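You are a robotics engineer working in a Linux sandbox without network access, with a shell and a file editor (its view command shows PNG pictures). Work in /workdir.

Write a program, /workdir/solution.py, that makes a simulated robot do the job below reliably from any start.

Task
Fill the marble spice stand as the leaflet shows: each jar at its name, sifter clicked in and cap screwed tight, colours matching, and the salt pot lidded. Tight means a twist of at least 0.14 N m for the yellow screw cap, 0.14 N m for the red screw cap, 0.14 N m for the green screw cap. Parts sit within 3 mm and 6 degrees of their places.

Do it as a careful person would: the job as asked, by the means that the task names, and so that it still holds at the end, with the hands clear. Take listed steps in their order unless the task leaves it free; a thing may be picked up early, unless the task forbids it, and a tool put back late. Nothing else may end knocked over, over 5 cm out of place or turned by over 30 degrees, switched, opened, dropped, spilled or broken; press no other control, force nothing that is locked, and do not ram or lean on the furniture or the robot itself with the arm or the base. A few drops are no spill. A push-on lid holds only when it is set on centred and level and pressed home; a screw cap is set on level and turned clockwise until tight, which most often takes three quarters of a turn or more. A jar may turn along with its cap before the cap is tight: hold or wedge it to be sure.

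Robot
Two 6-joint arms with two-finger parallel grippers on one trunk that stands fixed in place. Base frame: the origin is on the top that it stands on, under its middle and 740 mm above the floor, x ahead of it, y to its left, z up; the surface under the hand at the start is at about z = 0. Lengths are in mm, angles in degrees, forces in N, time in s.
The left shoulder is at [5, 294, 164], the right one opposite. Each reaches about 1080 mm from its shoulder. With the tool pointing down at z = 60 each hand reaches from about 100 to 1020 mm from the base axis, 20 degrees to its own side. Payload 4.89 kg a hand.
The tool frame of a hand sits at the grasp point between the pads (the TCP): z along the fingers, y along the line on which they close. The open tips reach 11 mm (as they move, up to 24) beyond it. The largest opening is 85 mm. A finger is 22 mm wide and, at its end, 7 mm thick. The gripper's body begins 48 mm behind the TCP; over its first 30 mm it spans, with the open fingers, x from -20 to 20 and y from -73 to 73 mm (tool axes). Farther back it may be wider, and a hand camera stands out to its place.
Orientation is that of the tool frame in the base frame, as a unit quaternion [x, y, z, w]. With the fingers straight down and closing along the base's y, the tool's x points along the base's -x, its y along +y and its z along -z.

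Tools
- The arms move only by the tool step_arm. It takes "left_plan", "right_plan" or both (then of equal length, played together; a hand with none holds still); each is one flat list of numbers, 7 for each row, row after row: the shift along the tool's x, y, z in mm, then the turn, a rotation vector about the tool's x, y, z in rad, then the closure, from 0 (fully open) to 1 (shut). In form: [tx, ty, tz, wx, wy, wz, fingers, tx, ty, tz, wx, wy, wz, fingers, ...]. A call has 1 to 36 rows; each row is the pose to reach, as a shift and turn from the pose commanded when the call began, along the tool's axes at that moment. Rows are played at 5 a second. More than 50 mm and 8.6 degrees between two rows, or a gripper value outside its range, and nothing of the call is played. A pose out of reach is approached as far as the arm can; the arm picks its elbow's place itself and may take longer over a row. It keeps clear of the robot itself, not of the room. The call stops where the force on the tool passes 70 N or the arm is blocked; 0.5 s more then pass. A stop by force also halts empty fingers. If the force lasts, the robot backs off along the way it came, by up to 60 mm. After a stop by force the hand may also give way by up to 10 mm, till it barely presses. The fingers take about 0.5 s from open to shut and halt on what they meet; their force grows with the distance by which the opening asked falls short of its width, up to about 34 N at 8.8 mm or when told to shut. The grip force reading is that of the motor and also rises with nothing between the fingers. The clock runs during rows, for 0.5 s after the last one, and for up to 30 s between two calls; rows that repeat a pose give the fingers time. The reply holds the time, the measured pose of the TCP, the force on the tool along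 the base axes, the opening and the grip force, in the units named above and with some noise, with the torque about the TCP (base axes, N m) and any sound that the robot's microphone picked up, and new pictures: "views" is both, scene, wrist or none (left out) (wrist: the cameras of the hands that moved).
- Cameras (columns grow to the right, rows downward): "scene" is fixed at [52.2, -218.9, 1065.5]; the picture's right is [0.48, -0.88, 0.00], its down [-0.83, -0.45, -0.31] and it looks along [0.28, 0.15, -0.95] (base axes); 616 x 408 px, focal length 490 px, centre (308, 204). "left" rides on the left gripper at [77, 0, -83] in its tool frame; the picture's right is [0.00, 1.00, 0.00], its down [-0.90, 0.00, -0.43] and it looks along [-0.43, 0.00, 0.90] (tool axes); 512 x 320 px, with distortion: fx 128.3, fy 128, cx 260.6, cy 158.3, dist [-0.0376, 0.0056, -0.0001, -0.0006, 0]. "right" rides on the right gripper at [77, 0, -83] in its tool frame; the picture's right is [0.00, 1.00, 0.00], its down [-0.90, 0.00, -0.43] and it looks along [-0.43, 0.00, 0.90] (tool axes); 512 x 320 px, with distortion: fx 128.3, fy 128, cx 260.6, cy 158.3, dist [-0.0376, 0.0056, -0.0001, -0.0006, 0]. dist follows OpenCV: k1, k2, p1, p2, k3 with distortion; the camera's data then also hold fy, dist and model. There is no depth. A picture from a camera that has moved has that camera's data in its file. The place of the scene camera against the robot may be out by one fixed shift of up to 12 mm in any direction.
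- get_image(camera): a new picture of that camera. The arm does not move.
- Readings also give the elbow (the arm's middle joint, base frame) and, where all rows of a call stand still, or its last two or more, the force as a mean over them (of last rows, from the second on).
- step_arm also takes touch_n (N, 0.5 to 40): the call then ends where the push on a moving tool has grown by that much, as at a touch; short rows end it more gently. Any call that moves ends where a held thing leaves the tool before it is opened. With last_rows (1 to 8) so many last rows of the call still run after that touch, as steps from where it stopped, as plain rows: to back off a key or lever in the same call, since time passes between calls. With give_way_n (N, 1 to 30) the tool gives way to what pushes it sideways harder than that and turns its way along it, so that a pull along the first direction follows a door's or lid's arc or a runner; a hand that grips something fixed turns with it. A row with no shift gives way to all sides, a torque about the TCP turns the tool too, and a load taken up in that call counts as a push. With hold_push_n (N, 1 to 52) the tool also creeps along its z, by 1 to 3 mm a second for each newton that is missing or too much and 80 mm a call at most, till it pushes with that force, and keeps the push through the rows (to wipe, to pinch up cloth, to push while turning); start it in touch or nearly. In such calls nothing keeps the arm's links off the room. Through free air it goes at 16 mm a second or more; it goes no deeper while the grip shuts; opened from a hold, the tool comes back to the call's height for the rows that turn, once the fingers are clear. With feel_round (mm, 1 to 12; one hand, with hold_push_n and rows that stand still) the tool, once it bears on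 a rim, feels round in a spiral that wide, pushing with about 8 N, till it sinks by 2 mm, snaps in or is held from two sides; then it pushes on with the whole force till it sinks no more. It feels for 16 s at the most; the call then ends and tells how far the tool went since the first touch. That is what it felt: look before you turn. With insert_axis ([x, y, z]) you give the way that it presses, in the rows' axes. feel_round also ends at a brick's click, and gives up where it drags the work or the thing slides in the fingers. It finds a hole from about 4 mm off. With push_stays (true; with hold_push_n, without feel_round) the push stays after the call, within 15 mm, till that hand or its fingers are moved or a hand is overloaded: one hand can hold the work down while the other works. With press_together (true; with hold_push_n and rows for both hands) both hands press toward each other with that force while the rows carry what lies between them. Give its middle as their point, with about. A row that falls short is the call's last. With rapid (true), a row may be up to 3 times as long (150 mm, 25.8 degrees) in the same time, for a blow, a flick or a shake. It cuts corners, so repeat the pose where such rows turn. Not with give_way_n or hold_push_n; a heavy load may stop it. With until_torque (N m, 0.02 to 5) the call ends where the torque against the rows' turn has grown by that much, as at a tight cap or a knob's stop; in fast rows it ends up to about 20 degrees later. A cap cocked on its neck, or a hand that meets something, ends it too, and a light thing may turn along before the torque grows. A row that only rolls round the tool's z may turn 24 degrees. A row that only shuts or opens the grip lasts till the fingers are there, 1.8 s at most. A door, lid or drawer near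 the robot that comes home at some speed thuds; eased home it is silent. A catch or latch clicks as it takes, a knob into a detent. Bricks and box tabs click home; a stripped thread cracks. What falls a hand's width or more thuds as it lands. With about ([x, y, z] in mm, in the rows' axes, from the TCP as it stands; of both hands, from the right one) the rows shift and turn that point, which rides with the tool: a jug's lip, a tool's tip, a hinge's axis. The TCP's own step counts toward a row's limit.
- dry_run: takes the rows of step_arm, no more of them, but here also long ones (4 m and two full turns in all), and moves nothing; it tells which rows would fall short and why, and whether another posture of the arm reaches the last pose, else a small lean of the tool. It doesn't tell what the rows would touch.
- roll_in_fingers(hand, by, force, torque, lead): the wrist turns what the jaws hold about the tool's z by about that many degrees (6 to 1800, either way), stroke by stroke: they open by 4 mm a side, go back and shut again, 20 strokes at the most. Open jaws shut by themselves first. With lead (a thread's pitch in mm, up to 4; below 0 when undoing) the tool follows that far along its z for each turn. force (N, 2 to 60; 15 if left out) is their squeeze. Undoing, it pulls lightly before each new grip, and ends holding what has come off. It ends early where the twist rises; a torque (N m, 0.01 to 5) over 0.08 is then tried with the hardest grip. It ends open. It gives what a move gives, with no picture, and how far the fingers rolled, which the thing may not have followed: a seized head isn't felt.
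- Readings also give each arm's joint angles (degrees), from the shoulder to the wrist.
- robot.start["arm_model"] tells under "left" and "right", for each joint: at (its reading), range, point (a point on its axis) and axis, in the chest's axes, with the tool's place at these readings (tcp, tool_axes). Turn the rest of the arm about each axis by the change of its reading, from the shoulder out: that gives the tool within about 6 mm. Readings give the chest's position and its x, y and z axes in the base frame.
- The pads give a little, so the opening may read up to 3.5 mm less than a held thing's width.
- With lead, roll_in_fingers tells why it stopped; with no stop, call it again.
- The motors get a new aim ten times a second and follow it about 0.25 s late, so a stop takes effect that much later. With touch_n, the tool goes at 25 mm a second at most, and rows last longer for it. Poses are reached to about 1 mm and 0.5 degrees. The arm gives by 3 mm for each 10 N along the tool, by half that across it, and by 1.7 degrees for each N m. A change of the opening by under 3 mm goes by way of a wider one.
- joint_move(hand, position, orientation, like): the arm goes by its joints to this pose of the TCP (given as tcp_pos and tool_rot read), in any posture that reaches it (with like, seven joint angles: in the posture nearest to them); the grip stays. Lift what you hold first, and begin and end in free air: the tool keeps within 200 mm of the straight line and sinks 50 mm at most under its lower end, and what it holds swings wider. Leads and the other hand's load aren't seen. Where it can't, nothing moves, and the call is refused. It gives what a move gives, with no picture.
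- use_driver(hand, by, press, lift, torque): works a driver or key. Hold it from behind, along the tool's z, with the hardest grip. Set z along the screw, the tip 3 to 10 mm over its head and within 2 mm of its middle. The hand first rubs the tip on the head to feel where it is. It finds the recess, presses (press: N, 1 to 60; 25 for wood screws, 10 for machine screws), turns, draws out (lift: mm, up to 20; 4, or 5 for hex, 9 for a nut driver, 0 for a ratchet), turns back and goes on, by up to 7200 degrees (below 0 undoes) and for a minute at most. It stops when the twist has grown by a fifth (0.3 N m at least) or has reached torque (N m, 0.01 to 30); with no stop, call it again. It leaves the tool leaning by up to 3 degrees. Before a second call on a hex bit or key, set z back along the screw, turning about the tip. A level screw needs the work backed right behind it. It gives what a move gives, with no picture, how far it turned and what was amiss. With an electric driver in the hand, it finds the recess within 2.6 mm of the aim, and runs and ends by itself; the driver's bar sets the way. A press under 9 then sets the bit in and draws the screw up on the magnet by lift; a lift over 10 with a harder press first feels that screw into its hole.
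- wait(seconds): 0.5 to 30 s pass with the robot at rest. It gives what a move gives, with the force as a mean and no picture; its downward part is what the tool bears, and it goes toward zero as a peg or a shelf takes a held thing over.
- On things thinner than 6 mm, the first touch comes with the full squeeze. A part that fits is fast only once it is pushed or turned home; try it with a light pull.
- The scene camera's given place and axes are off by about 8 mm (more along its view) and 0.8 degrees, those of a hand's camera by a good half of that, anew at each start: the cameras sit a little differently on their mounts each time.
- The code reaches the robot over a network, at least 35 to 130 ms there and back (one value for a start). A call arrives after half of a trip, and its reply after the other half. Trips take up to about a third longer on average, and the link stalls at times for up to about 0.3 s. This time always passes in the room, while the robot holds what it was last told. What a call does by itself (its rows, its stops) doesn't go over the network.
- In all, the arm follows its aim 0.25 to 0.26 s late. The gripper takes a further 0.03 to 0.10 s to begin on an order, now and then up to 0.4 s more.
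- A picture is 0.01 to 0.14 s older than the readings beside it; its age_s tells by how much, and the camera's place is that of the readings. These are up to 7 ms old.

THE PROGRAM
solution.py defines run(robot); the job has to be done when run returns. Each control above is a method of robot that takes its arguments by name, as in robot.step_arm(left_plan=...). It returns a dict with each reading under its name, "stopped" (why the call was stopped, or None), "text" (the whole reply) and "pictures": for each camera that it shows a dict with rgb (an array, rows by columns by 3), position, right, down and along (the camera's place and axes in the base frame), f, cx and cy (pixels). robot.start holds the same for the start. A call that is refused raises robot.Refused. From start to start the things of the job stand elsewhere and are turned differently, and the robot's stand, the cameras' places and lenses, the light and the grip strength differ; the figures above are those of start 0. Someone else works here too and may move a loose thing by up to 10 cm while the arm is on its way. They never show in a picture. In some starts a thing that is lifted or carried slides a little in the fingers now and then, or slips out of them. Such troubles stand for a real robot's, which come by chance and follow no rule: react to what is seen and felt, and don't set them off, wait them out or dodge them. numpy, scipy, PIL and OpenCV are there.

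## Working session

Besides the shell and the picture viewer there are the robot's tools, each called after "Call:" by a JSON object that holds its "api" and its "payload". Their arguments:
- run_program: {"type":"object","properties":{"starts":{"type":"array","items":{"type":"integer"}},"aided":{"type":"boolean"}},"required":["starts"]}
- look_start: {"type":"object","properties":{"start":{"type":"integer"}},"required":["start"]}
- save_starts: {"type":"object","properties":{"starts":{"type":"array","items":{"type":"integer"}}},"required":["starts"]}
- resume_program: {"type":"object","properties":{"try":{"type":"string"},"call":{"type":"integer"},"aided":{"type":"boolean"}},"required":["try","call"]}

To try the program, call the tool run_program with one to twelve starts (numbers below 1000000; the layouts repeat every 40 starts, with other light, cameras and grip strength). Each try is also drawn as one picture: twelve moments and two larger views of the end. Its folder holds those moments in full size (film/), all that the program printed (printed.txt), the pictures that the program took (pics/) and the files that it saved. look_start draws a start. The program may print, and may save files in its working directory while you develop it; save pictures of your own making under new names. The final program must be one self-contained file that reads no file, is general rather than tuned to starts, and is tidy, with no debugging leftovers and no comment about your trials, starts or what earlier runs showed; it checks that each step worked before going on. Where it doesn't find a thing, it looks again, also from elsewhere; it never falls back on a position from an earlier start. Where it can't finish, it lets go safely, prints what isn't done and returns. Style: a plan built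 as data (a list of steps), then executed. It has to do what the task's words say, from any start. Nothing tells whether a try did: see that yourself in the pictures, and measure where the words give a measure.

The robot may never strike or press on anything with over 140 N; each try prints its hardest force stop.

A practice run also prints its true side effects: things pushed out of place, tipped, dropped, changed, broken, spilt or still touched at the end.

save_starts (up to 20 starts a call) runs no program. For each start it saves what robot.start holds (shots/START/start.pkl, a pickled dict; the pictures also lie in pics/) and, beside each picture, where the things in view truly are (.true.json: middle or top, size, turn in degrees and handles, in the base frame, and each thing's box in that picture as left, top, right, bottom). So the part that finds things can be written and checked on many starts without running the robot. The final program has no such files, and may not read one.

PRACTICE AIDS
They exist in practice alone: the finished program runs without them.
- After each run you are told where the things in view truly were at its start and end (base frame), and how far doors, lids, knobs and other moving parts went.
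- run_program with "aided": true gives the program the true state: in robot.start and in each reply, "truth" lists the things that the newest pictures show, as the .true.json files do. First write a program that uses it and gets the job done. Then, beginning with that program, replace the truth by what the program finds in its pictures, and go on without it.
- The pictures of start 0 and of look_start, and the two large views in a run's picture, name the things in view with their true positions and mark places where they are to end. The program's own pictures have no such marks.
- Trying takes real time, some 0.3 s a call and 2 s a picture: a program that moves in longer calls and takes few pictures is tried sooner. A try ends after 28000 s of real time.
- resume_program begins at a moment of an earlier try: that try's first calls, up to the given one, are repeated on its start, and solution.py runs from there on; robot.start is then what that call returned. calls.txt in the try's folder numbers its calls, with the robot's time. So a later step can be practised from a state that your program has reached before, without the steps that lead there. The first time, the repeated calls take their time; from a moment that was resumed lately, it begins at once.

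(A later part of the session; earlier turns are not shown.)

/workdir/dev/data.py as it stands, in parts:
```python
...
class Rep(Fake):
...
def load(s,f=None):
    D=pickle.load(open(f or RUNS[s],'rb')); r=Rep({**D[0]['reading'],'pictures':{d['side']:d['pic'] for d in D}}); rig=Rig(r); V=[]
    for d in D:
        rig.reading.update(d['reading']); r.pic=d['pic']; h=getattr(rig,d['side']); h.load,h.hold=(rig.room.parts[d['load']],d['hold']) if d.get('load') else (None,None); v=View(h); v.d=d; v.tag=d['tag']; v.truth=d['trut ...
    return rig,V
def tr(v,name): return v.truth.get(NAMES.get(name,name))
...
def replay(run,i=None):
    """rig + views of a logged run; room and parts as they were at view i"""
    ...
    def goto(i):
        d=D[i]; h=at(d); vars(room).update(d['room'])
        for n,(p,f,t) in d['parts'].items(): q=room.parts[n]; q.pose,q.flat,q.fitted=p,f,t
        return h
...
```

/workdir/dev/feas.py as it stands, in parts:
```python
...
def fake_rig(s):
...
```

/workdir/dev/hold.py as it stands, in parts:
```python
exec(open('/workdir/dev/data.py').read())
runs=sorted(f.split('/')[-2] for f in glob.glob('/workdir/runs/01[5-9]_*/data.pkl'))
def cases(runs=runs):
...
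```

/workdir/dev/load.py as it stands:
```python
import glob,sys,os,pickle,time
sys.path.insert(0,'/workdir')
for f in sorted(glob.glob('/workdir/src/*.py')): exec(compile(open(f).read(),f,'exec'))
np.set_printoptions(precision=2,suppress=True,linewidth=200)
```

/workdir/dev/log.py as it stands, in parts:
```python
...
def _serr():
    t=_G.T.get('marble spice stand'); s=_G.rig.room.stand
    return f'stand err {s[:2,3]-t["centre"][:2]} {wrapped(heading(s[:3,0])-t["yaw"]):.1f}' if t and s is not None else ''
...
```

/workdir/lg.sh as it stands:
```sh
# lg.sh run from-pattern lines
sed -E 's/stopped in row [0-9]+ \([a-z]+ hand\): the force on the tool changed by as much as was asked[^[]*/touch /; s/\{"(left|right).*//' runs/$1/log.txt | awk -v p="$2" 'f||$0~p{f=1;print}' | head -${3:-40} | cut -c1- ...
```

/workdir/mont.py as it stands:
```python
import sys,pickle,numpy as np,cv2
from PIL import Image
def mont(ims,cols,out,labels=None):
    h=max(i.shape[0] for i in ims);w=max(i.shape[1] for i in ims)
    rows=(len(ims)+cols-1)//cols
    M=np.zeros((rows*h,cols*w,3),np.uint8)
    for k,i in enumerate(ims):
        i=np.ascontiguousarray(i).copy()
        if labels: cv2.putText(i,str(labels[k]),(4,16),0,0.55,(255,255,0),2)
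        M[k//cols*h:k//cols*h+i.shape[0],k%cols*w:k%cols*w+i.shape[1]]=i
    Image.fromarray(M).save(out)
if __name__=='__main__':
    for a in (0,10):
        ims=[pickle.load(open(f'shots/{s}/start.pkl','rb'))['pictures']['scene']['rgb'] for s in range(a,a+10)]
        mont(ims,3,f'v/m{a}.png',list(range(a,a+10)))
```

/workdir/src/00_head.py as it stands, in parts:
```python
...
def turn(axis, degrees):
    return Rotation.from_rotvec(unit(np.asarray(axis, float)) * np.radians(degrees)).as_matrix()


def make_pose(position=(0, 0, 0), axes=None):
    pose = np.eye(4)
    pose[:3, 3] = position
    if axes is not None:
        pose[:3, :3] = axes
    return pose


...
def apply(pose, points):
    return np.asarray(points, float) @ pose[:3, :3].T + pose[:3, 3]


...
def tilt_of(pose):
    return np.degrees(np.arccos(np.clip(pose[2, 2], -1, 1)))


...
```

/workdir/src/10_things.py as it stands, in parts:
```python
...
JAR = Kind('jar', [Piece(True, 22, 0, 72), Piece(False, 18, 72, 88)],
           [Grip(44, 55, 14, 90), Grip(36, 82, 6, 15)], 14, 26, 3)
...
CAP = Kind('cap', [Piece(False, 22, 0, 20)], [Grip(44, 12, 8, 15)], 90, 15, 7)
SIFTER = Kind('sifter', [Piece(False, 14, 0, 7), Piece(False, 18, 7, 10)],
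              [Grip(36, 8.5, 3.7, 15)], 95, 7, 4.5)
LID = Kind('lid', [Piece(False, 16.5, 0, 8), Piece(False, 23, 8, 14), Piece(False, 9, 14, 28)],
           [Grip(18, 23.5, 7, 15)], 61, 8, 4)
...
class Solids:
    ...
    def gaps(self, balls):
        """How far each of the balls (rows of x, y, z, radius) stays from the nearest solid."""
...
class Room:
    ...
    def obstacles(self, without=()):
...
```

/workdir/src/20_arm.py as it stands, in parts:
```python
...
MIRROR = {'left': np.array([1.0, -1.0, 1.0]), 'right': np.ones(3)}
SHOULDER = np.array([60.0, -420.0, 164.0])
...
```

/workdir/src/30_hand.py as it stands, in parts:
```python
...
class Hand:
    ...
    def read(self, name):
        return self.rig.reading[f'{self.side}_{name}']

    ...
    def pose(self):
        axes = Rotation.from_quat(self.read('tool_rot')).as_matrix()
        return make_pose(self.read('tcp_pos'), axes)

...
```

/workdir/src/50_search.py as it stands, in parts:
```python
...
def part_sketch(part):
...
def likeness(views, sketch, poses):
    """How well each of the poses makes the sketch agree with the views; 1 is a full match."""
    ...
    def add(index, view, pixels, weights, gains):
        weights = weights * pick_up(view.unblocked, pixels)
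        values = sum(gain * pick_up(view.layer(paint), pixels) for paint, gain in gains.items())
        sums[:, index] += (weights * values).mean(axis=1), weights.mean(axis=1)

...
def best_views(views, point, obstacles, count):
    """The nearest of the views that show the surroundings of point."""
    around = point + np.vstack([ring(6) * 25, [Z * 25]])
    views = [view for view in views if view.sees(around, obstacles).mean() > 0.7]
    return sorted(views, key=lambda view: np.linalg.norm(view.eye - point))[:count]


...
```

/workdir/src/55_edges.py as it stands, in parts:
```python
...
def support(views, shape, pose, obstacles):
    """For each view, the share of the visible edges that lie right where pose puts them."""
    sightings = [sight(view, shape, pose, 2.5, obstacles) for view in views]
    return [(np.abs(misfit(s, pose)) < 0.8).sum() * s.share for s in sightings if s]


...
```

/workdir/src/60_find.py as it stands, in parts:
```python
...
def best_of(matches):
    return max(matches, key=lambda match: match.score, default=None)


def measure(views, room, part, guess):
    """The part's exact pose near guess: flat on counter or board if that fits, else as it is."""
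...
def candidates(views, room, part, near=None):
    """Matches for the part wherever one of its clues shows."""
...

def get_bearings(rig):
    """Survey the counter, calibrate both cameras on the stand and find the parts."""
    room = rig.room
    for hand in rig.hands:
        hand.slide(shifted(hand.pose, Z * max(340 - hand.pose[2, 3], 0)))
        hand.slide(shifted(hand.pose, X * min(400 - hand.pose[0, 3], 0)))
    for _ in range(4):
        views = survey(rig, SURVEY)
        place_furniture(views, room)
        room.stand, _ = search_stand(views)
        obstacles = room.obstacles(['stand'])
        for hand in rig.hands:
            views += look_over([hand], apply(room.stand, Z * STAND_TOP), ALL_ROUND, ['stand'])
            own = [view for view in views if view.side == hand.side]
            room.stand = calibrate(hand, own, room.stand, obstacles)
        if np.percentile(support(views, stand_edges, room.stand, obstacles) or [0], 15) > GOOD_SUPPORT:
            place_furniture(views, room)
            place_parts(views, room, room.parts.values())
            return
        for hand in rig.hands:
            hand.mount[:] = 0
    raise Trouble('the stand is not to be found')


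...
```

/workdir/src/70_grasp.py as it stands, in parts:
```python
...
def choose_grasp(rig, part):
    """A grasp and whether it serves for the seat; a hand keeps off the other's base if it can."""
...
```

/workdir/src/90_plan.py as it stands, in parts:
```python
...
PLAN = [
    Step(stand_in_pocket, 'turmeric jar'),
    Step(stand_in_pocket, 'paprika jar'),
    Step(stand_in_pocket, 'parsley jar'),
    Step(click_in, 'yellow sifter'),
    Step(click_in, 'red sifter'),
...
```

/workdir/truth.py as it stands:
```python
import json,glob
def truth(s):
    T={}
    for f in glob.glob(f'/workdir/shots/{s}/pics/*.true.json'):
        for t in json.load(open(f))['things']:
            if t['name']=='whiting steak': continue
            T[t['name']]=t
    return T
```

```bash
cd /workdir && cat > dev/reg.py <<'EOF'
# offline regression over logged looks: python3 dev/reg.py <half 0/1> <out> [run glob]
exec(open('/workdir/dev/data.py').read())
half=int(sys.argv[1]); pat=sys.argv[3] if len(sys.argv)>3 else '01[5-9]_*'
runs=sorted(f.split('/')[-2] for f in glob.glob(f'/workdir/runs/{pat}/data.pkl'))[half::2]
out=[]
def rec(kind,run,i,views,room,m,chosen):
    p=m.part; t=tr(views[-1],p.name) or next((tr(v,p.name) for v in V if tr(v,p.name)),None)
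    if not t: return
    ob=room.obstacles([p]); sup=support(views,partial(part_edges,p),m.pose,ob) or [0]
    out.append(dict(kind=kind,run=run,i=i,name=p.name,err=apply(m.pose,Z*p.height/2)-t['centre'],tilt=tilt_of(m.pose),ttilt=t['tilt'],flat=m.flat,score=m.score,sup=sup,like=likeness(views,part_sketch(p),m.pose[None])[0],chosen=chosen,pose=m.pose))
for run in runs:
    rig,V=replay(run); room=rig.room
    if not any('inspect' in v.tag for v in V): continue
    groups=[]
    for i,v in enumerate(V):
        if v.tag.endswith('inspect'):
            if groups and groups[-1][-1]==i-1 and len(groups[-1])<3: groups[-1].append(i)
            else: groups.append([i])
    for g in groups:
        rig.goto(g[0]); views=[V[i] for i in g]
        if len(views)<2: continue
        part=next(room.parts[s.part] for s in PLAN if not room.parts[s.part].fitted)
        if part.pose is None: continue
        ms=[measure(views,room,part,part.pose),*candidates(views,room,part,part.middle)]; b=best_of(ms)
        for m in ms: rec('inspect',run,g[0],views,room,m,m is b)
    W=[v for v in V if v.tag.startswith('get_bearings')][-16:]; rig.goto(len(W))
    for p in room.parts.values(): p.pose=None; p.fitted=False
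    for p in room.parts.values():
        ms=candidates(W,room,p); b=best_of(ms)
        for m in ms: rec('survey',run,0,best_views(W,apply(m.pose,Z*p.height/2),room.obstacles(),5) or W,room,m,m is b)
        if not ms: print(run,p.name,'no candidate')
pickle.dump(out,open(f'/tmp/{sys.argv[2]}{half}.pkl','wb'))
EOF
cat > dev/reg.sh <<'EOF'
export OMP_NUM_THREADS=1 OPENBLAS_NUM_THREADS=1; cd /workdir; python3 dev/reg.py 0 $1 "${2:-01[5-9]_*}" & python3 dev/reg.py 1 $1 "${2:-01[5-9]_*}"; wait
EOF
cat > dev/regshow.py <<'EOF'
import pickle,sys,numpy as np,collections
np.set_printoptions(precision=1,suppress=True,linewidth=200)
O=sum((pickle.load(open(f'/tmp/{sys.argv[1]}{h}.pkl','rb')) for h in (0,1)),[])
def line(o): return f"{o['kind'][:4]} {o['run']} v{o['i']} {o['name']} err {o['err']} tilt {o['tilt']:.0f}/{o['ttilt']} flat {int(o['flat'])} score {o['score']:.2f} sup {np.mean(o['sup']):.2f} min {min(o['sup']):.2f} like {o['like']:.2f}"
for kind,tol in (('inspect',1.6),('survey',6)):
    C=[o for o in O if o['kind']==kind and o['chosen']]
    print(kind,len(C),'chosen')
    for o in C:
        if np.linalg.norm(o['err'])>tol or abs(o['tilt']-o['ttilt'])>tol*3 or o['score']<(0.45 if kind=='inspect' else 0.25): print('  ',line(o))
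    F=sorted([o for o in O if o['kind']==kind and np.linalg.norm(o['err'])>20],key=lambda o:-o['score'])
    print(' best false:'); [print('  ',line(o)) for o in F[:int(sys.argv[2]) if len(sys.argv)>2 else 6]]
    K=collections.defaultdict(list)
    for o in C:
        if np.linalg.norm(o['err'])<tol*2: K[o['name']].append((o['score'],np.mean(o['sup']),o['like']))
    for k,a in K.items(): print('    ',k,len(a),' | '.join(' '.join(f'{x:.2f}' for x in np.percentile(c,[0,50])) for c in np.array(a).T))
EOF
time sh dev/reg.sh a && python3 dev/regshow.py a
```

```text
inspect 227 chosen
   insp 016_start10 v91 salt pot lid err [-0.5 -1.2 -1.2] tilt 15/22 flat 0 score 0.59 sup 0.62 min 0.45 like 0.96
   insp 016_start1 v49 yellow sifter err [-1.1 -0.2 -0.1] tilt 20/26 flat 0 score 0.70 sup 0.92 min 0.75 like 0.77
   insp 016_start1 v122 yellow sifter err [-1.3 -0.1  0.3] tilt 17/26 flat 0 score 0.69 sup 0.89 min 0.76 like 0.78
   insp 016_start1 v131 yellow sifter err [-1.  -0.2 -0.4] tilt 20/26 flat 0 score 0.77 sup 0.93 min 0.79 like 0.82
   insp 016_start1 v160 yellow sifter err [-0.8 -0.1 -0.4] tilt 20/26 flat 0 score 0.71 sup 0.92 min 0.77 like 0.78
   insp 016_start1 v172 yellow sifter err [-1.2 -0.2  0.3] tilt 19/26 flat 0 score 0.72 sup 0.91 min 0.73 like 0.80
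   insp 016_start1 v216 yellow sifter err [-0.5 -0.1 -1. ] tilt 19/26 flat 0 score 0.67 sup 0.88 min 0.69 like 0.77
   insp 016_start1 v242 yellow sifter err [-1.  -0.2 -0.1] tilt 20/26 flat 0 score 0.73 sup 0.92 min 0.75 like 0.79
   insp 016_start1 v283 yellow sifter err [-0.8 -0.2 -0.5] tilt 20/26 flat 0 score 0.72 sup 0.89 min 0.74 like 0.81
 best false:
   insp 015_start0 v16 turmeric jar err [ 15.5   4.6 -36.6] tilt 78/0 flat 0 score 0.14 sup 0.26 min 0.22 like 0.55
   insp 016_start14 v16 turmeric jar err [  11.8 -100.8    0. ] tilt 0/0 flat 1 score 0.13 sup 0.34 min 0.25 like 0.35
   insp 016_start3 v16 turmeric jar err [ 18.5   3.  -37.4] tilt 85/0 flat 0 score 0.13 sup 0.22 min 0.20 like 0.56
   insp 016_start1 v23 paprika jar err [  4.7 -18.1 -33.3] tilt 90/0 flat 0 score 0.12 sup 0.26 min 0.21 like 0.47
   insp 016_start14 v16 turmeric jar err [ 15.8   8.9 -36.5] tilt 77/0 flat 0 score 0.12 sup 0.26 min 0.20 like 0.46
   insp 015_start1 v22 paprika jar err [ -2.3 -18.1 -35.8] tilt 85/0 flat 0 score 0.12 sup 0.25 min 0.18 like 0.48
     turmeric jar 18 0.68 0.79 | 0.79 0.87 | 0.82 0.92
     paprika jar 17 0.76 0.84 | 0.84 0.88 | 0.87 0.96
     parsley jar 26 0.59 0.75 | 0.77 0.88 | 0.76 0.85
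     yellow sifter 57 0.67 0.75 | 0.88 0.93 | 0.77 0.81
     red sifter 26 0.81 0.95 | 0.89 1.00 | 0.85 0.97
     green sifter 14 0.77 0.98 | 0.78 1.00 | 0.96 0.98
     yellow cap 15 0.75 0.87 | 0.83 0.95 | 0.90 0.93
     red cap 11 0.87 0.93 | 0.89 0.96 | 0.96 0.97
     green cap 11 0.81 0.89 | 0.83 0.91 | 0.97 0.98
     salt pot 17 0.46 0.64 | 0.75 0.90 | 0.60 0.70
     salt pot lid 15 0.59 0.96 | 0.62 0.99 | 0.94 0.97
survey 154 chosen
   surv 015_start1 v0 yellow sifter err [ 0.5 -7.4 -1.6] tilt 23/26 flat 0 score 0.55 sup 0.64 min 0.28 like 0.85
   surv 015_start1 v0 red sifter err [ 1.3 -6.3  0. ] tilt 0/0 flat 1 score 0.61 sup 0.69 min 0.21 like 0.89
   surv 015_start1 v0 green sifter err [-1.6 -7.9 -8. ] tilt 0/0 flat 1 score 0.35 sup 0.55 min 0.10 like 0.64
   surv 015_start1 v0 yellow cap err [ 2.7 -8.  -8. ] tilt 0/0 flat 1 score 0.52 sup 0.66 min 0.22 like 0.79
   surv 015_start1 v0 red cap err [ 3.  -6.4 -8. ] tilt 0/0 flat 1 score 0.32 sup 0.51 min 0.18 like 0.63
   surv 015_start1 v0 green cap err [ 1.5 -5.9 -0. ] tilt 0/0 flat 1 score 0.66 sup 0.70 min 0.43 like 0.94
   surv 015_start1 v0 salt pot lid err [-1.1 -6.4  0. ] tilt 0/0 flat 1 score 0.49 sup 0.60 min 0.20 like 0.82
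 best false:
   surv 016_start2 v0 red cap err [ 74.4 627.8   5.3] tilt 56/0 flat 0 score 0.39 sup 0.56 min 0.36 like 0.70
   surv 016_start10 v0 red sifter err [310.9 746.8   7.1] tilt 26/21 flat 0 score 0.39 sup 0.53 min 0.28 like 0.72
   surv 015_start1 v0 paprika jar err [ -201.1 -1041.    -31.8] tilt 79/0 flat 0 score 0.34 sup 0.59 min 0.37 like 0.58
   surv 016_start6 v0 red sifter err [174.9 271.4 -12.6] tilt 40/29 flat 0 score 0.29 sup 0.49 min 0.23 like 0.43
   surv 016_start3 v0 yellow sifter err [ 71.1 -81.   -3.3] tilt 36/0 flat 0 score 0.29 sup 0.59 min 0.54 like 0.49
   surv 016_start7 v0 green sifter err [  87.5 -184.7    9.9] tilt 25/0 flat 0 score 0.28 sup 0.64 min 0.61 like 0.44
     turmeric jar 14 0.51 0.75 | 0.66 0.84 | 0.79 0.97
     paprika jar 14 0.71 0.83 | 0.77 0.81 | 0.92 0.98
     parsley jar 14 0.35 0.74 | 0.65 0.83 | 0.72 0.85
     yellow sifter 14 0.55 0.83 | 0.64 0.91 | 0.82 0.93
     red sifter 14 0.61 0.87 | 0.69 0.90 | 0.89 0.96
     green sifter 14 0.35 0.85 | 0.55 0.86 | 0.64 0.97
     yellow cap 14 0.52 0.81 | 0.66 0.88 | 0.79 0.91
     red cap 14 0.32 0.88 | 0.51 0.89 | 0.63 0.97
     green cap 14 0.66 0.83 | 0.70 0.86 | 0.91 0.96
     salt pot 14 0.36 0.63 | 0.63 0.81 | 0.60 0.76
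     salt pot lid 14 0.49 0.89 | 0.60 0.91 | 0.82 0.97
real	8m27.169s
user	15m5.977s
sys	0m15.650s
```

```bash
cd /workdir && head -16 runs/015_start1/log.txt | cut -c1-150; python3 - <<'EOF'
import pickle,numpy as np,glob
np.set_printoptions(precision=2,suppress=True,linewidth=200)
for f in sorted(glob.glob('runs/01[56]_*/data.pkl')):
    D=pickle.load(open(f,'rb')); print(f[5:16],sum(d['tag'].startswith('get_b') for d in D),[[d['mount'] for d in D if d['side']==s][-1] for s in ('left','right')])
EOF
```

```text
  60.2 #38  get_bearings v15 stand err [-0.  -0.4] -0.3
        turmeric jar: [265.7 243.1  52. ] flat True err [-0.3  0.1  0. ] tilt 0.0/0 dyaw 0.8
        paprika jar: [433.1 356.4  52. ] flat True err [0.1 0.4 0. ] tilt 0.0/0 dyaw -0.3
        parsley jar: [188.6 351.5  44. ] flat True err [-0.4  0.5  0. ] tilt 0.0/0 dyaw 0.5
        yellow sifter: [ 184.6 -294.4   11.1] flat False err [-2.4 -0.4  1.1] tilt 9.3/26
        red sifter: [ 245.6 -340.3   13. ] flat True err [-0.4 -0.3 -0. ] tilt 0.0/0
        green sifter: [ 213.4 -192.2   13. ] flat True err [-0.6 -0.2 -0. ] tilt 0.0/0
        yellow cap: [ 381.9 -374.8   18. ] flat True err [-0.1  0.2  0. ] tilt 0.0/0
        red cap: [ 347.8 -155.4   18. ] flat True err [-0.2  0.6  0. ] tilt 0.0/0
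        green cap: [ 333.9 -289.9   18. ] flat True err [-0.1  0.1  0. ] tilt 0.0/0
        salt pot: [401.8 286.7  35.5] flat True err [ 0.8 -0.3 -0.5] tilt 0.0/0
        salt pot lid: [ 464.1 -222.2   14. ] flat True err [-0.9 -0.2 -0. ] tilt 0.0/0
  60.2 #38  carry_out =========== turmeric jar
  98.9 #45    inspect v18 True [266.1 242.9  52. ] flat True err [ 0.1 -0.1 -0. ] tilt 0.0/0 dyaw 0.0
  98.9 #45    pick left grip 44 open 68 lean 0 tooltilt 0 yaw -73
 106.0 #49      track_part v19 turmeric jar agreed 0.96 moved [-0.2 -0.6 -0. ] err [-0.1 -0.7 -0. ] tilt 0.0/0 dyaw 0.8
015_start0/ 16 [array([ 4.65,  4.  ,  1.5 , -0.31,  0.01,  0.37]), array([ 4.65, -0.56,  0.86, -0.02, -0.2 , -0.37])]
015_start1/ 16 [array([ 2.82, -0.31,  7.11, -0.03,  0.45,  0.45]), array([0., 0., 0., 0., 0., 0.])]
015_start4/ 16 [array([ 4.61, -0.74,  1.81,  0.13,  0.01, -0.04]), array([ 2.01, -3.18,  3.64,  0.28,  0.23,  0.  ])]
016_start1/ 16 [array([ 2.71, -0.27,  7.09, -0.01,  0.46,  0.44]), array([ 5.3 , -2.03, -4.24, -0.44,  0.21,  0.16])]
016_start10 16 [array([-0.73, -1.18, -0.33, -0.04,  0.37,  0.28]), array([ 1.27, -0.58,  1.59, -0.05,  0.65, -0.13])]
016_start11 64 [array([0., 0., 0., 0., 0., 0.]), array([0., 0., 0., 0., 0., 0.])]
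016_start12 16 [array([ 1.83,  2.45,  2.2 , -0.05, -0.04,  0.52]), array([ 3.49, -1.5 ,  4.95, -0.03,  0.14, -0.22])]
016_start14 16 [array([-0.62,  0.16, -1.15, -0.23,  0.1 ,  0.05]), array([ 5.63,  4.61,  9.55, -0.34, -0.14, -0.33])]
016_start2/ 16 [array([-0.74, -0.18, -3.96, -0.07,  0.08, -0.14]), array([-4.24, -2.15, -6.63,  0.32,  0.45,  0.06])]
016_start3/ 16 [array([2.81, 1.9 , 1.48, 0.45, 0.24, 0.22]), array([-0.93, -1.99, -3.41, -0.14, -0.05,  1.14])]
016_start5/ 16 [array([-1.22, -1.  , -1.16, -0.2 ,  0.54, -0.17]), array([ 1.24,  2.5 , -0.28, -0.39,  0.06,  0.67])]
016_start6/ 16 [array([ 4.12, -4.07, -6.11, -0.15, -0.01, -0.56]), array([-0.36, -1.06,  0.83, -0.7 , -0.17,  0.46])]
016_start7/ 16 [array([-0.72,  0.67,  0.14, -0.26,  0.34,  0.53]), array([  1.32,   0.25, -11.03,  -0.15,   0.13,   0.16])]
016_start8/ 16 [array([-1.9 , -2.33, -3.56, -0.08, -0.18, -0.04]), array([ 2.27, -0.87,  6.47, -0.32,  0.73, -0.07])]
016_start9/ 16 [array([ -0.1 ,   4.34, -11.41,  -0.2 ,   0.35,   0.09]), array([-0.63, -3.24,  3.85, -0.2 ,  0.11,  0.22])]
```

```bash
cd /workdir && cat > dev/near.py <<'EOF'
exec(open('dev/feas.py').read().split("if __name__")[0])
names=sys.argv[1].split(',')
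for n in names:
  for b in (-60,-20,20,60,100):
    o=[]
    for r in (88,94,100,106,114,124,140):
        rig=fake_rig(5); room=rig.room
        for q in room.parts.values(): q.pose=None
        p=room.parts[n]; side='right' if p.kind in(SIFTER,CAP,LID) else 'left'; m=MIRROR[side]
        if p.kind is JAR: r+=8
        p.pose=make_pose((SHOULDER*[1,1,0]+r*turn(Z,b)@X)*m,turn(Z,25)); p.flat=True
        if room.obstacles([p]).gaps(np.r_[p.middle,25][None])[0]<0: o.append('  x  '); continue
        try: g,d=choose_grasp(rig,p); o.append(f'{r}:{g.hand.side[0]}{180-tilt_of(g.hold):.0f}')
        except Trouble: o.append(f'{r}:---')
    print(n,b,*o,flush=True)
EOF
export OMP_NUM_THREADS=1 OPENBLAS_NUM_THREADS=1; time (python3 dev/near.py "red sifter,red cap" > /tmp/o1 & python3 dev/near.py "paprika jar,salt pot,salt pot lid" > /tmp/o2; wait); cat /tmp/o1 /tmp/o2
```

```text
red sifter -60 88:--- 94:--- 100:--- 106:--- 114:r40 124:r40 140:r30
red sifter -20 88:--- 94:--- 100:--- 106:r40 114:r40 124:r40 140:r30
red sifter 20 88:--- 94:--- 100:--- 106:r40 114:r40 124:r40 140:r30
red sifter 60 88:--- 94:--- 100:--- 106:--- 114:r40 124:r40 140:r30
red sifter 100 88:--- 94:--- 100:--- 106:r40 114:r40 124:r40 140:r30
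red cap -60 88:--- 94:--- 100:--- 106:r60 114:r40 124:r40 140:r30
red cap -20 88:--- 94:--- 100:--- 106:r40 114:r40 124:r40 140:r30
red cap 20 88:--- 94:--- 100:--- 106:r60 114:r40 124:r40 140:r30
red cap 60 88:--- 94:--- 100:--- 106:r60 114:r40 124:r40 140:r30
red cap 100 88:--- 94:--- 100:--- 106:r40 114:r40 124:r40 140:r30
paprika jar -60 96:--- 102:--- 108:--- 114:--- 122:l40 132:l40 148:l30
paprika jar -20 96:l60 102:l60 108:l50 114:l40 122:l40 132:l30 148:l30
paprika jar 20 96:l60 102:l60 108:l50 114:l50 122:l40 132:l40 148:l30
paprika jar 60 96:l60 102:l60 108:l50 114:l40 122:l40 132:l30 148:l30
paprika jar 100 96:l60 102:l60 108:l50 114:l50 122:l40 132:l40 148:l40
salt pot -60 88:--- 94:--- 100:--- 106:--- 114:--- 124:l30 140:l30
salt pot -20 88:--- 94:--- 100:--- 106:l50 114:l40 124:l40 140:l30
salt pot 20 88:--- 94:--- 100:--- 106:l40 114:l40 124:l40 140:l30
salt pot 60 88:--- 94:--- 100:--- 106:l50 114:l40 124:l40 140:l30
salt pot 100 88:--- 94:--- 100:--- 106:l50 114:l40 124:l40 140:l30
salt pot lid -60 88:--- 94:--- 100:--- 106:r50 114:r40 124:r40 140:r30
salt pot lid -20 88:--- 94:--- 100:r50 106:r50 114:r40 124:r40 140:r30
salt pot lid 20 88:--- 94:--- 100:--- 106:r50 114:r40 124:r40 140:r30
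salt pot lid 60 88:--- 94:--- 100:--- 106:r50 114:r40 124:r40 140:r30
salt pot lid 100 88:--- 94:--- 100:r50 106:r50 114:r40 124:r40 140:r30
real	1m3.991s
user	1m37.194s
sys	0m0.274s
```

```bash
cd /workdir && python3 - <<'EOF'
import numpy as np,pickle,glob
from truth import truth
np.set_printoptions(precision=0,suppress=True,linewidth=200)
R={}
for s in range(40):
    for n,t in truth(s).items():
        if any(k in n for k in ('jar','sifter','screw cap','salt pot')) and 'board' not in n:
            c=np.array(t['centre']); k='jar' if 'jar' in n else 'sifter' if 'sifter' in n else 'cap' if 'cap' in n else n
            R.setdefault(k,[]).append(np.hypot(c[0]-60,abs(c[1])-420))
for k,a in R.items(): print(k,len(a),np.sort(a)[:14],'n<200:',(np.array(a)<200).sum())
# moves by someone else
for f in sorted(glob.glob('runs/01[56]_*/data.pkl')):
    D=pickle.load(open(f,'rb')); last={}; held=set(); o=[]
    for i,d in enumerate(D):
        if d['load']: held.add(d['load'].replace(' cap',' screw cap'))
        for n,t in d['truth'].items():
            c=np.array(t['centre'])
            if n in last and np.linalg.norm(c-last[n])>8 and not any(n.endswith(h) for h in held) and not('stand' not in n and any(k in n for k in ('arm','robot'))): o.append(f'v{i} t{d["reading"]["t"]:.0f} {n} {last[n]}->{c}')
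            last[n]=c
    print(f[5:16],*o[:3],sep=' | ')
EOF
```

```text
jar 115 [122. 131. 132. 142. 146. 158. 160. 162. 162. 164. 171. 172. 176. 182.] n<200: 22
salt pot 40 [290. 319. 321. 347. 355. 362. 363. 366. 366. 367. 372. 377. 379. 379.] n<200: 0
salt pot lid 40 [338. 339. 362. 364. 365. 375. 380. 387. 387. 393. 394. 395. 395. 396.] n<200: 0
sifter 109 [110. 124. 124. 127. 129. 132. 132. 133. 134. 134. 136. 142. 143. 146.] n<200: 40
cap 119 [144. 197. 198. 213. 224. 233. 233. 240. 248. 250. 253. 254. 255. 259.] n<200: 3
015_start0/ | v1 t9 whiting steak [592. 359.  17.]->[592. 424.  17.] | v2 t10 whiting steak [592. 424.  17.]->[591. 483.  17.] | v3 t14 whiting steak [591. 483.  17.]->[592. 424.  17.]
015_start1/ | v2 t12 whiting steak [592. 459.  17.]->[648. 461.  17.] | v3 t15 whiting steak [648. 461.  17.]->[592. 459.  17.] | v17 t97 whiting steak [592. 459.  17.]->[648. 461.  17.]
015_start4/ | v1 t8 whiting steak [592. 459.  17.]->[648. 461.  17.] | v2 t10 whiting steak [648. 461.  17.]->[592. 523.  17.] | v3 t13 whiting steak [592. 523.  17.]->[592. 459.  17.]
016_start1/ | v2 t11 whiting steak [592. 459.  17.]->[648. 461.  17.] | v3 t14 whiting steak [648. 461.  17.]->[592. 459.  17.] | v23 t177 whiting steak [592. 459.  17.]->[648. 461.  17.]
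016_start10 | v2 t11 whiting steak [592. 509.  17.]->[592. 573.  17.] | v3 t15 whiting steak [592. 573.  17.]->[592. 509.  17.] | v16 t96 whiting steak [592. 509.  17.]->[592. 573.  17.]
016_start11 | v2 t12 whiting steak [542. 509.  17.]->[598. 511.  17.] | v3 t15 whiting steak [598. 511.  17.]->[542. 509.  17.]
016_start12 | v2 t11 whiting steak [592. 459.  17.]->[592. 523.  17.] | v3 t14 whiting steak [592. 523.  17.]->[592. 459.  17.] | v27 t182 whiting steak [592. 459.  17.]->[647. 521.  17.]
016_start14 | v1 t10 whiting steak [592. 459.  17.]->[648. 462.  17.] | v2 t12 whiting steak [648. 462.  17.]->[592. 524.  17.] | v13 t58 whiting steak [592. 524.  17.]->[592. 459.  17.]
016_start2/ | v21 t136 whiting steak [592. 559.  17.]->[592. 623.  17.] | v22 t138 whiting steak [592. 623.  17.]->[592. 559.  17.] | v28 t183 whiting steak [592. 559.  17.]->[592. 623.  17.]
016_start3/ | v2 t12 whiting steak [648. 361.  17.]->[591. 483.  17.] | v4 t18 whiting steak [591. 483.  17.]->[592. 359.  17.] | v13 t58 whiting steak [592. 359.  17.]->[648. 361.  17.]
016_start5/ | v2 t11 whiting steak [648. 362.  17.]->[591. 483.  17.] | v4 t16 whiting steak [591. 483.  17.]->[592. 359.  17.] | v10 t48 whiting steak [592. 359.  17.]->[592. 424.  17.]
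016_start6/ | v2 t10 whiting steak [592. 459.  17.]->[592. 523.  17.] | v3 t14 whiting steak [592. 523.  17.]->[592. 459.  17.] | v27 t199 whiting steak [592. 459.  17.]->[592. 523.  17.]
016_start7/ | v16 t100 whiting steak [592. 559.  17.]->[648. 561.  17.] | v17 t105 whiting steak [648. 561.  17.]->[592. 559.  17.] | v18 t107 whiting steak [592. 559.  17.]->[592. 623.  17.]
016_start8/ | v3 t15 whiting steak [598. 461.  17.]->[542. 523.  17.] | v4 t18 whiting steak [542. 523.  17.]->[542. 459.  17.] | v13 t58 whiting steak [542. 459.  17.]->[598. 461.  17.]
016_start9/ | v1 t9 whiting steak [592. 409.  17.]->[592. 474.  17.] | v2 t11 whiting steak [592. 474.  17.]->[591. 533.  17.] | v3 t14 whiting steak [591. 533.  17.]->[592. 474.  17.]
```

```bash
cd /workdir && cat > dev/moves.py <<'EOF'
import numpy as np,pickle,glob,sys
np.set_printoptions(precision=0,suppress=True,linewidth=200)
for f in sorted(glob.glob(f'runs/{sys.argv[1]}/data.pkl')):
    D=pickle.load(open(f,'rb')); last={}; held=set(); o=[]
    for i,d in enumerate(D):
        if d['load']: held.add(d['load'].replace(' cap',' screw cap'))
        for n,t in d['truth'].items():
            c=np.array(t['centre'])
            if n in last and np.linalg.norm(c-last[n])>8 and not any(n.endswith(h) for h in held) and 'steak' not in n: o.append(f'v{i} t{d["reading"]["t"]:.0f} {n} {last[n]}->{c} [{d["tag"].split("/")[-1]}]')
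            last[n]=c
    print(f[5:16],*o[:3],sep=' | ')
EOF
python3 dev/moves.py '01[56]_*'
```

```text
015_start0/
015_start1/
015_start4/
016_start1/
016_start10 | v78 t756 salt pot [411. 297.  36.]->[414. 321.  36.] [inspect]
016_start11
016_start12
016_start14
016_start2/ | v83 t638 red screw cap [328. -92.  18.]->[ 327. -100.   18.] [look_at_seat] | v83 t638 green screw cap [ 331. -174.   18.]->[ 330. -182.   18.] [look_at_seat] | v83 t638 grey cap board [ 340. -173.    4.]->[ 339. -182.    4.] [look_at_seat]
016_start3/ | v47 t332 red sifter [ 177. -510.    5.]->[ 147. -455.    5.] [take]
016_start5/
016_start6/ | v77 t589 yellow screw cap [ 340. -343.   18.]->[ 407. -354.   18.] [take]
016_start7/
016_start8/
016_start9/ | v85 t831 salt pot [452. 119.  28.]->[468.  81.  28.] [take]
```

```bash
cd /workdir && sh lg.sh 016_start2 "=== yellow cap" 45 170; python3 - <<'EOF'
exec(open('dev/data.py').read())
rig,V=replay('016_start2')
for i in range(74,86):
    v=V[i]; print(i,v.side,v.tag[-30:],v.tool[:3,3],[ (n[:6],v.truth[n]['centre'],v.truth[n]['yaw']) for n in ('grey cap board','marble spice stand','red screw cap')])
EOF
```

```text
 572.0 #316 carry_out =========== yellow cap
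 578.8 #322   inspect v76 True [ 249.2 -298.8   13.9] flat False err [ 0.2  0.2 -0.1] tilt 12.2/13
 578.8 #322   take right grip 44 open 68 lean 15 tooltilt 8 yaw 52
 588.0 #326     track_part v77 yellow cap agreed 0.84 moved [-0.1 -0.1  0.2] err [0.1 0.1 0.1] tilt 12.2/13
 594.0 #330   take v77 done w 44.0
 596.0 #331   set_down 
 596.0 #332     check_hold v78 None err [ 0.4  0.7 -0.7] tilt 12.2/14
 606.0 #335     > r touch_n=3 | touch [ 320.1 -320.    25.8] F [ 0.3  0.  -0.6] w 44.0 {'stopped in row 10 (right hand)': "the force on the tool changed by as much as was
 607.4 #336     release v78 [ 320.1 -320.    25.8]
 615.1 #343   inspect v81 True [ 320.1 -320.3   10. ] flat True err [ 0.1 -0.3 -0. ] tilt 0.0/0
 615.1 #343   take right grip 44 open 68 lean 0 tooltilt 0 yaw -15
 624.2 #347     track_part v82 yellow cap agreed 0.95 moved [-0.4  0.1  0. ] err [-0.3 -0.2  0. ] tilt 0.0/0
 630.9 #352   take v82 done w 43.8
 638.0 #355   track_stand v83 True stand err [-0.1  0.2] -0.2
 638.0 #355   check_hold v83 None err [ 0.1 -0.6  0.2] tilt 0.1/0
 645.3 #360   > r touch_n=7 | touch [360.3 235.  123.9] F [-0.5 -0.3  1. ] w 43.8 {'stopped in row 8 (right hand)': "the force on the tool changed by as much as was asked
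 692.6 #361   > r by=900 force=25 torque=0.25 lead=3.0 | the twist at the wrist rose to the torque asked for [360.5 233.6 121.4] F [ 0.2  0.  -0.2] w 65.1 {'fingers rolle
 699.2 #365   > r touch_n=6 | touch [360.3 234.4 133.2] F [-0.2  0.5  1.2] w 0.2 {'stopped in row 11 (right hand)': "the force on the tool changed by as much as was asked
 700.4 #366   press v83 -0.8635320306433414
 700.4 #366 carry_out =========== red cap
 706.6 #372   inspect v86 True [ 326.8 -100.1   18. ] flat True err [-0.2 -0.1  0. ] tilt 0.0/0
 706.6 #372   take right grip 44 open 68 lean 0 tooltilt 0 yaw 47
 714.4 #376     track_part v87 red cap agreed 1.00 moved [-0.3 -0.6 -0. ] err [-0.5 -0.7 -0. ] tilt 0.0/0
 720.2 #380   take v87 done w 43.7
 724.7 #383   track_stand v88 True stand err [0.1 0.1] -0.1
 724.7 #383   check_hold v88 None err [-0.6 -0.8  0. ] tilt 0.6/1
 730.9 #387   > r touch_n=7 | touch [355.6 159.3 120.6] F [ 0.9 -0.2 -0.1] w 43.7 {'stopped in row 8 (right hand)': "the force on the tool changed by as much as was asked
 778.3 #388   > r by=900 force=25 torque=0.25 lead=3.0 | the twist at the wrist rose to the torque asked for [354.7 158.1 117.5] F [-0.2  0.2 -0.4] w 65.6 {'fingers rolle
 784.9 #392   > r touch_n=6 | touch [355.2 159.7 133.4] F [ 0.5 -0.1  0.5] w 0.0 {'stopped in row 11 (right hand)': "the force on the tool changed by as much as was asked
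 786.1 #393   press v88 -0.6635320306433243
 786.1 #393 carry_out =========== green cap
 792.5 #399   inspect v91 True [ 329.7 -182.2   18. ] flat True err [-0.3 -0.2 -0. ] tilt 0.0/0
 792.5 #399   take right grip 44 open 68 lean 0 tooltilt 0 yaw 41
 800.2 #403     track_part v92 green cap agreed 0.98 moved [-0.4 -0.1 -0. ] err [-0.7 -0.3 -0. ] tilt 0.0/0
 806.9 #408   take v92 done w 43.5
 811.6 #411   track_stand v93 True stand err [0.1 0.5] -0.2
 811.6 #411   check_hold v93 None err [-0.4 -0.4 -0.1] tilt 0.6/1
 818.1 #415   > r touch_n=7 | touch [349.1  83.4 120.8] F [-1.1  0.2  0.8] w 43.5 {'stopped in row 8 (right hand)': "the force on the tool changed by as much as was asked
 865.9 #416   > r by=900 force=25 torque=0.25 lead=3.0 | the twist at the wrist rose to the torque asked for [348.3  83.5 117.4] F [-0.8 -0.2  0.1] w 65.6 {'fingers rolle
 872.2 #420   > r touch_n=6 | touch [349.6  84.5 133.3] F [-0.3 -0.2  1.4] w 0.0 {'stopped in row 10 (right hand)': "the force on the tool changed by as much as was asked
 873.5 #421   press v93 -0.7635320306433186
 873.5 #421 carry_out =========== salt pot
 880.3 #427   inspect v96 True [419.2 346.8  35.5] flat True err [ 0.2 -0.2 -0.5] tilt 0.0/0
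 880.3 #427   take left grip 44 open 68 lean 0 tooltilt 0 yaw -15
 887.6 #431     track_part v97 salt pot agreed 0.97 moved [ 0.4 -0.   0. ] err [ 0.6 -0.2 -0.5] tilt 0.0/0
74 right carry_out/set_on/inspect [ 258.3 -172.7  147.5] [('grey c', [340.0, -173.0, 4.0], -90.0), ('marble', [352.0, 121.0, 20.0], -94.0), ('red sc', [328.0, -92.0, 18.0], -104.0)]
75 right carry_out/set_on/inspect [ 367.9 -342.2  145.8] [('grey c', [340.0, -173.0, 4.0], -90.0), ('marble', [352.0, 121.0, 20.0], -94.0), ('red sc', [328.0, -92.0, 18.0], -104.0)]
76 right carry_out/set_on/inspect [ 247.2 -300.7  145.6] [('grey c', [340.0, -173.0, 4.0], -90.0), ('marble', [352.0, 121.0, 20.0], -94.0), ('red sc', [328.0, -92.0, 18.0], -104.0)]
77 right carry_out/set_on/take [ 253.3 -302.5   64.8] [('grey c', [340.0, -173.0, 4.0], -90.0), ('marble', [352.0, 121.0, 20.0], -94.0), ('red sc', [328.0, -92.0, 18.0], -104.0)]
78 right carry_out/set_on/set_down [ 253.1 -302.9  151.5] [('grey c', [340.0, -173.0, 4.0], -90.0), ('marble', [352.0, 121.0, 20.0], -94.0), ('red sc', [328.0, -92.0, 18.0], -103.0)]
79 right carry_out/set_on/inspect [ 357.7 -198.9  140.8] [('grey c', [340.0, -173.0, 4.0], -90.0), ('marble', [352.0, 121.0, 20.0], -94.0), ('red sc', [328.0, -92.0, 18.0], -103.0)]
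80 right carry_out/set_on/inspect [ 427.7 -385.5  141.6] [('grey c', [340.0, -173.0, 4.0], -90.0), ('marble', [352.0, 121.0, 20.0], -94.0), ('red sc', [328.0, -92.0, 18.0], -103.0)]
81 right carry_out/set_on/inspect [ 317.9 -320.8  140.5] [('grey c', [340.0, -173.0, 4.0], -90.0), ('marble', [352.0, 121.0, 20.0], -94.0), ('red sc', [328.0, -92.0, 18.0], -103.0)]
82 right carry_out/set_on/take [ 320.2 -319.8   56.8] [('grey c', [340.0, -173.0, 4.0], -90.0), ('marble', [352.0, 121.0, 20.0], -94.0), ('red sc', [328.0, -92.0, 18.0], -103.0)]
83 right carry_out/set_on/look_at_seat [379.5 289.2 161.8] [('grey c', [339.0, -182.0, 4.0], -90.0), ('marble', [352.0, 121.0, 20.0], -94.0), ('red sc', [327.0, -100.0, 18.0], -104.0)]
84 right carry_out/set_on/inspect [298.5  31.3 146.7] [('grey c', [339.0, -182.0, 4.0], -90.0), ('marble', [352.0, 121.0, 20.0], -94.0), ('red sc', [327.0, -100.0, 18.0], -104.0)]
85 right carry_out/set_on/inspect [454.4 -96.  147.1] [('grey c', [339.0, -182.0, 4.0], -90.0), ('marble', [352.0, 121.0, 20.0], -94.0), ('red sc', [327.0, -100.0, 18.0], -104.0)]
```

```bash
cd /workdir && python3 - <<'EOF'
import numpy as np,pickle,glob,re
np.set_printoptions(precision=1,suppress=True,linewidth=200)
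for f in sorted(glob.glob('runs/01[56]_*/data.pkl')):
    D=pickle.load(open(f,'rb')); P=D[-1]['room']['play']
    L=open(f.replace('data.pkl','log.txt')).read()
    ag=[float(m) for m in re.findall(r'#\d+ +track_part v\d+ (?:\w+ jar|salt pot) agreed ([\d.]+)',L)]
    print(f[5:16],*[p[:2,3] for p in P.values()],min(ag or [9]))
EOF
cat runs/016_start9/printed.txt | tail -5; grep -h "track_part" runs/016*/log.txt | awk '{for(i=1;i<=NF;i++) if($i=="agreed" && $(i+1)<0.5) print}' | cut -c1-140
```

```text
015_start0/ [-0.3  0.1] [-0.4 -0.3] [ 0.9 -0.2] [-0.3  0.8] 0.6
015_start1/ [-0.5 -0.9] [ 0.8 -0. ] [0. 0.] [0. 0.] 0.92
015_start4/ [-0.2 -0.5] [-0.3  0.5] [-0.2  0.1] [-0.8 -0.6] 0.61
016_start1/ [ 0.4 -1. ] [-0.4 -0.6] [ 0.7 -0.3] [0. 0.] 0.93
016_start10 [-0.7 -0.8] [ 0.4 -0.5] [ 0.7 -0.9] [ 0.7 -0.8] 0.58
016_start11 [0. 0.] [0. 0.] [0. 0.] [0. 0.] 9
016_start12 [-0.1 -0.4] [ 0.7 -0. ] [-0.  -0.7] [0.  0.3] 0.54
016_start14 [-0.7 -0.9] [-0.3  0.4] [0.7 0.5] [-0.9  0.4] 0.58
016_start2/ [-0.8 -0.1] [-0.6  0.7] [0.  0.3] [0.1 0. ] 0.62
016_start3/ [-0.5  0.7] [-0.5  0.1] [-0.6 -0.6] [0. 0.] 0.83
016_start5/ [-0.3 -0.5] [ 0.1 -0.8] [-0.8 -0.9] [0.9 0.9] 0.59
016_start6/ [-1.3  0.9] [ 0.3 -0.3] [-0.1  0.6] [0.4 0.9] 0.59
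016_start7/ [0.9 0.1] [ 1.  -0.4] [0.6 0.1] [-0.9 -0.6] 0.56
016_start8/ [-0.3  1. ] [0.2 0.2] [-0.7 -0.2] [-0.3 -0.1] 0.51
016_start9/ [-0.1  0.8] [-0.7  0.1] [-0.4  0.9] [-0.   0.2] 0.19
turmeric jar: the turmeric jar does not go onto its seat
salt pot: the salt pot is not where it was
The spice stand is filled.
 332.4 #182     track_part v47 red sifter agreed 0.00 moved [0. 0. 0.] err [ 30.  -55.3   0. ] tilt 0.0/0
 588.6 #352     track_part v77 yellow cap agreed 0.00 moved [0. 0. 0.] err [-67.4  11.3   0. ] tilt 0.0/0
 830.8 #392     track_part v85 salt pot agreed 0.19 moved [3.  0.4 0. ] err [-12.7  38.6  -0.5] tilt 0.0/0
```

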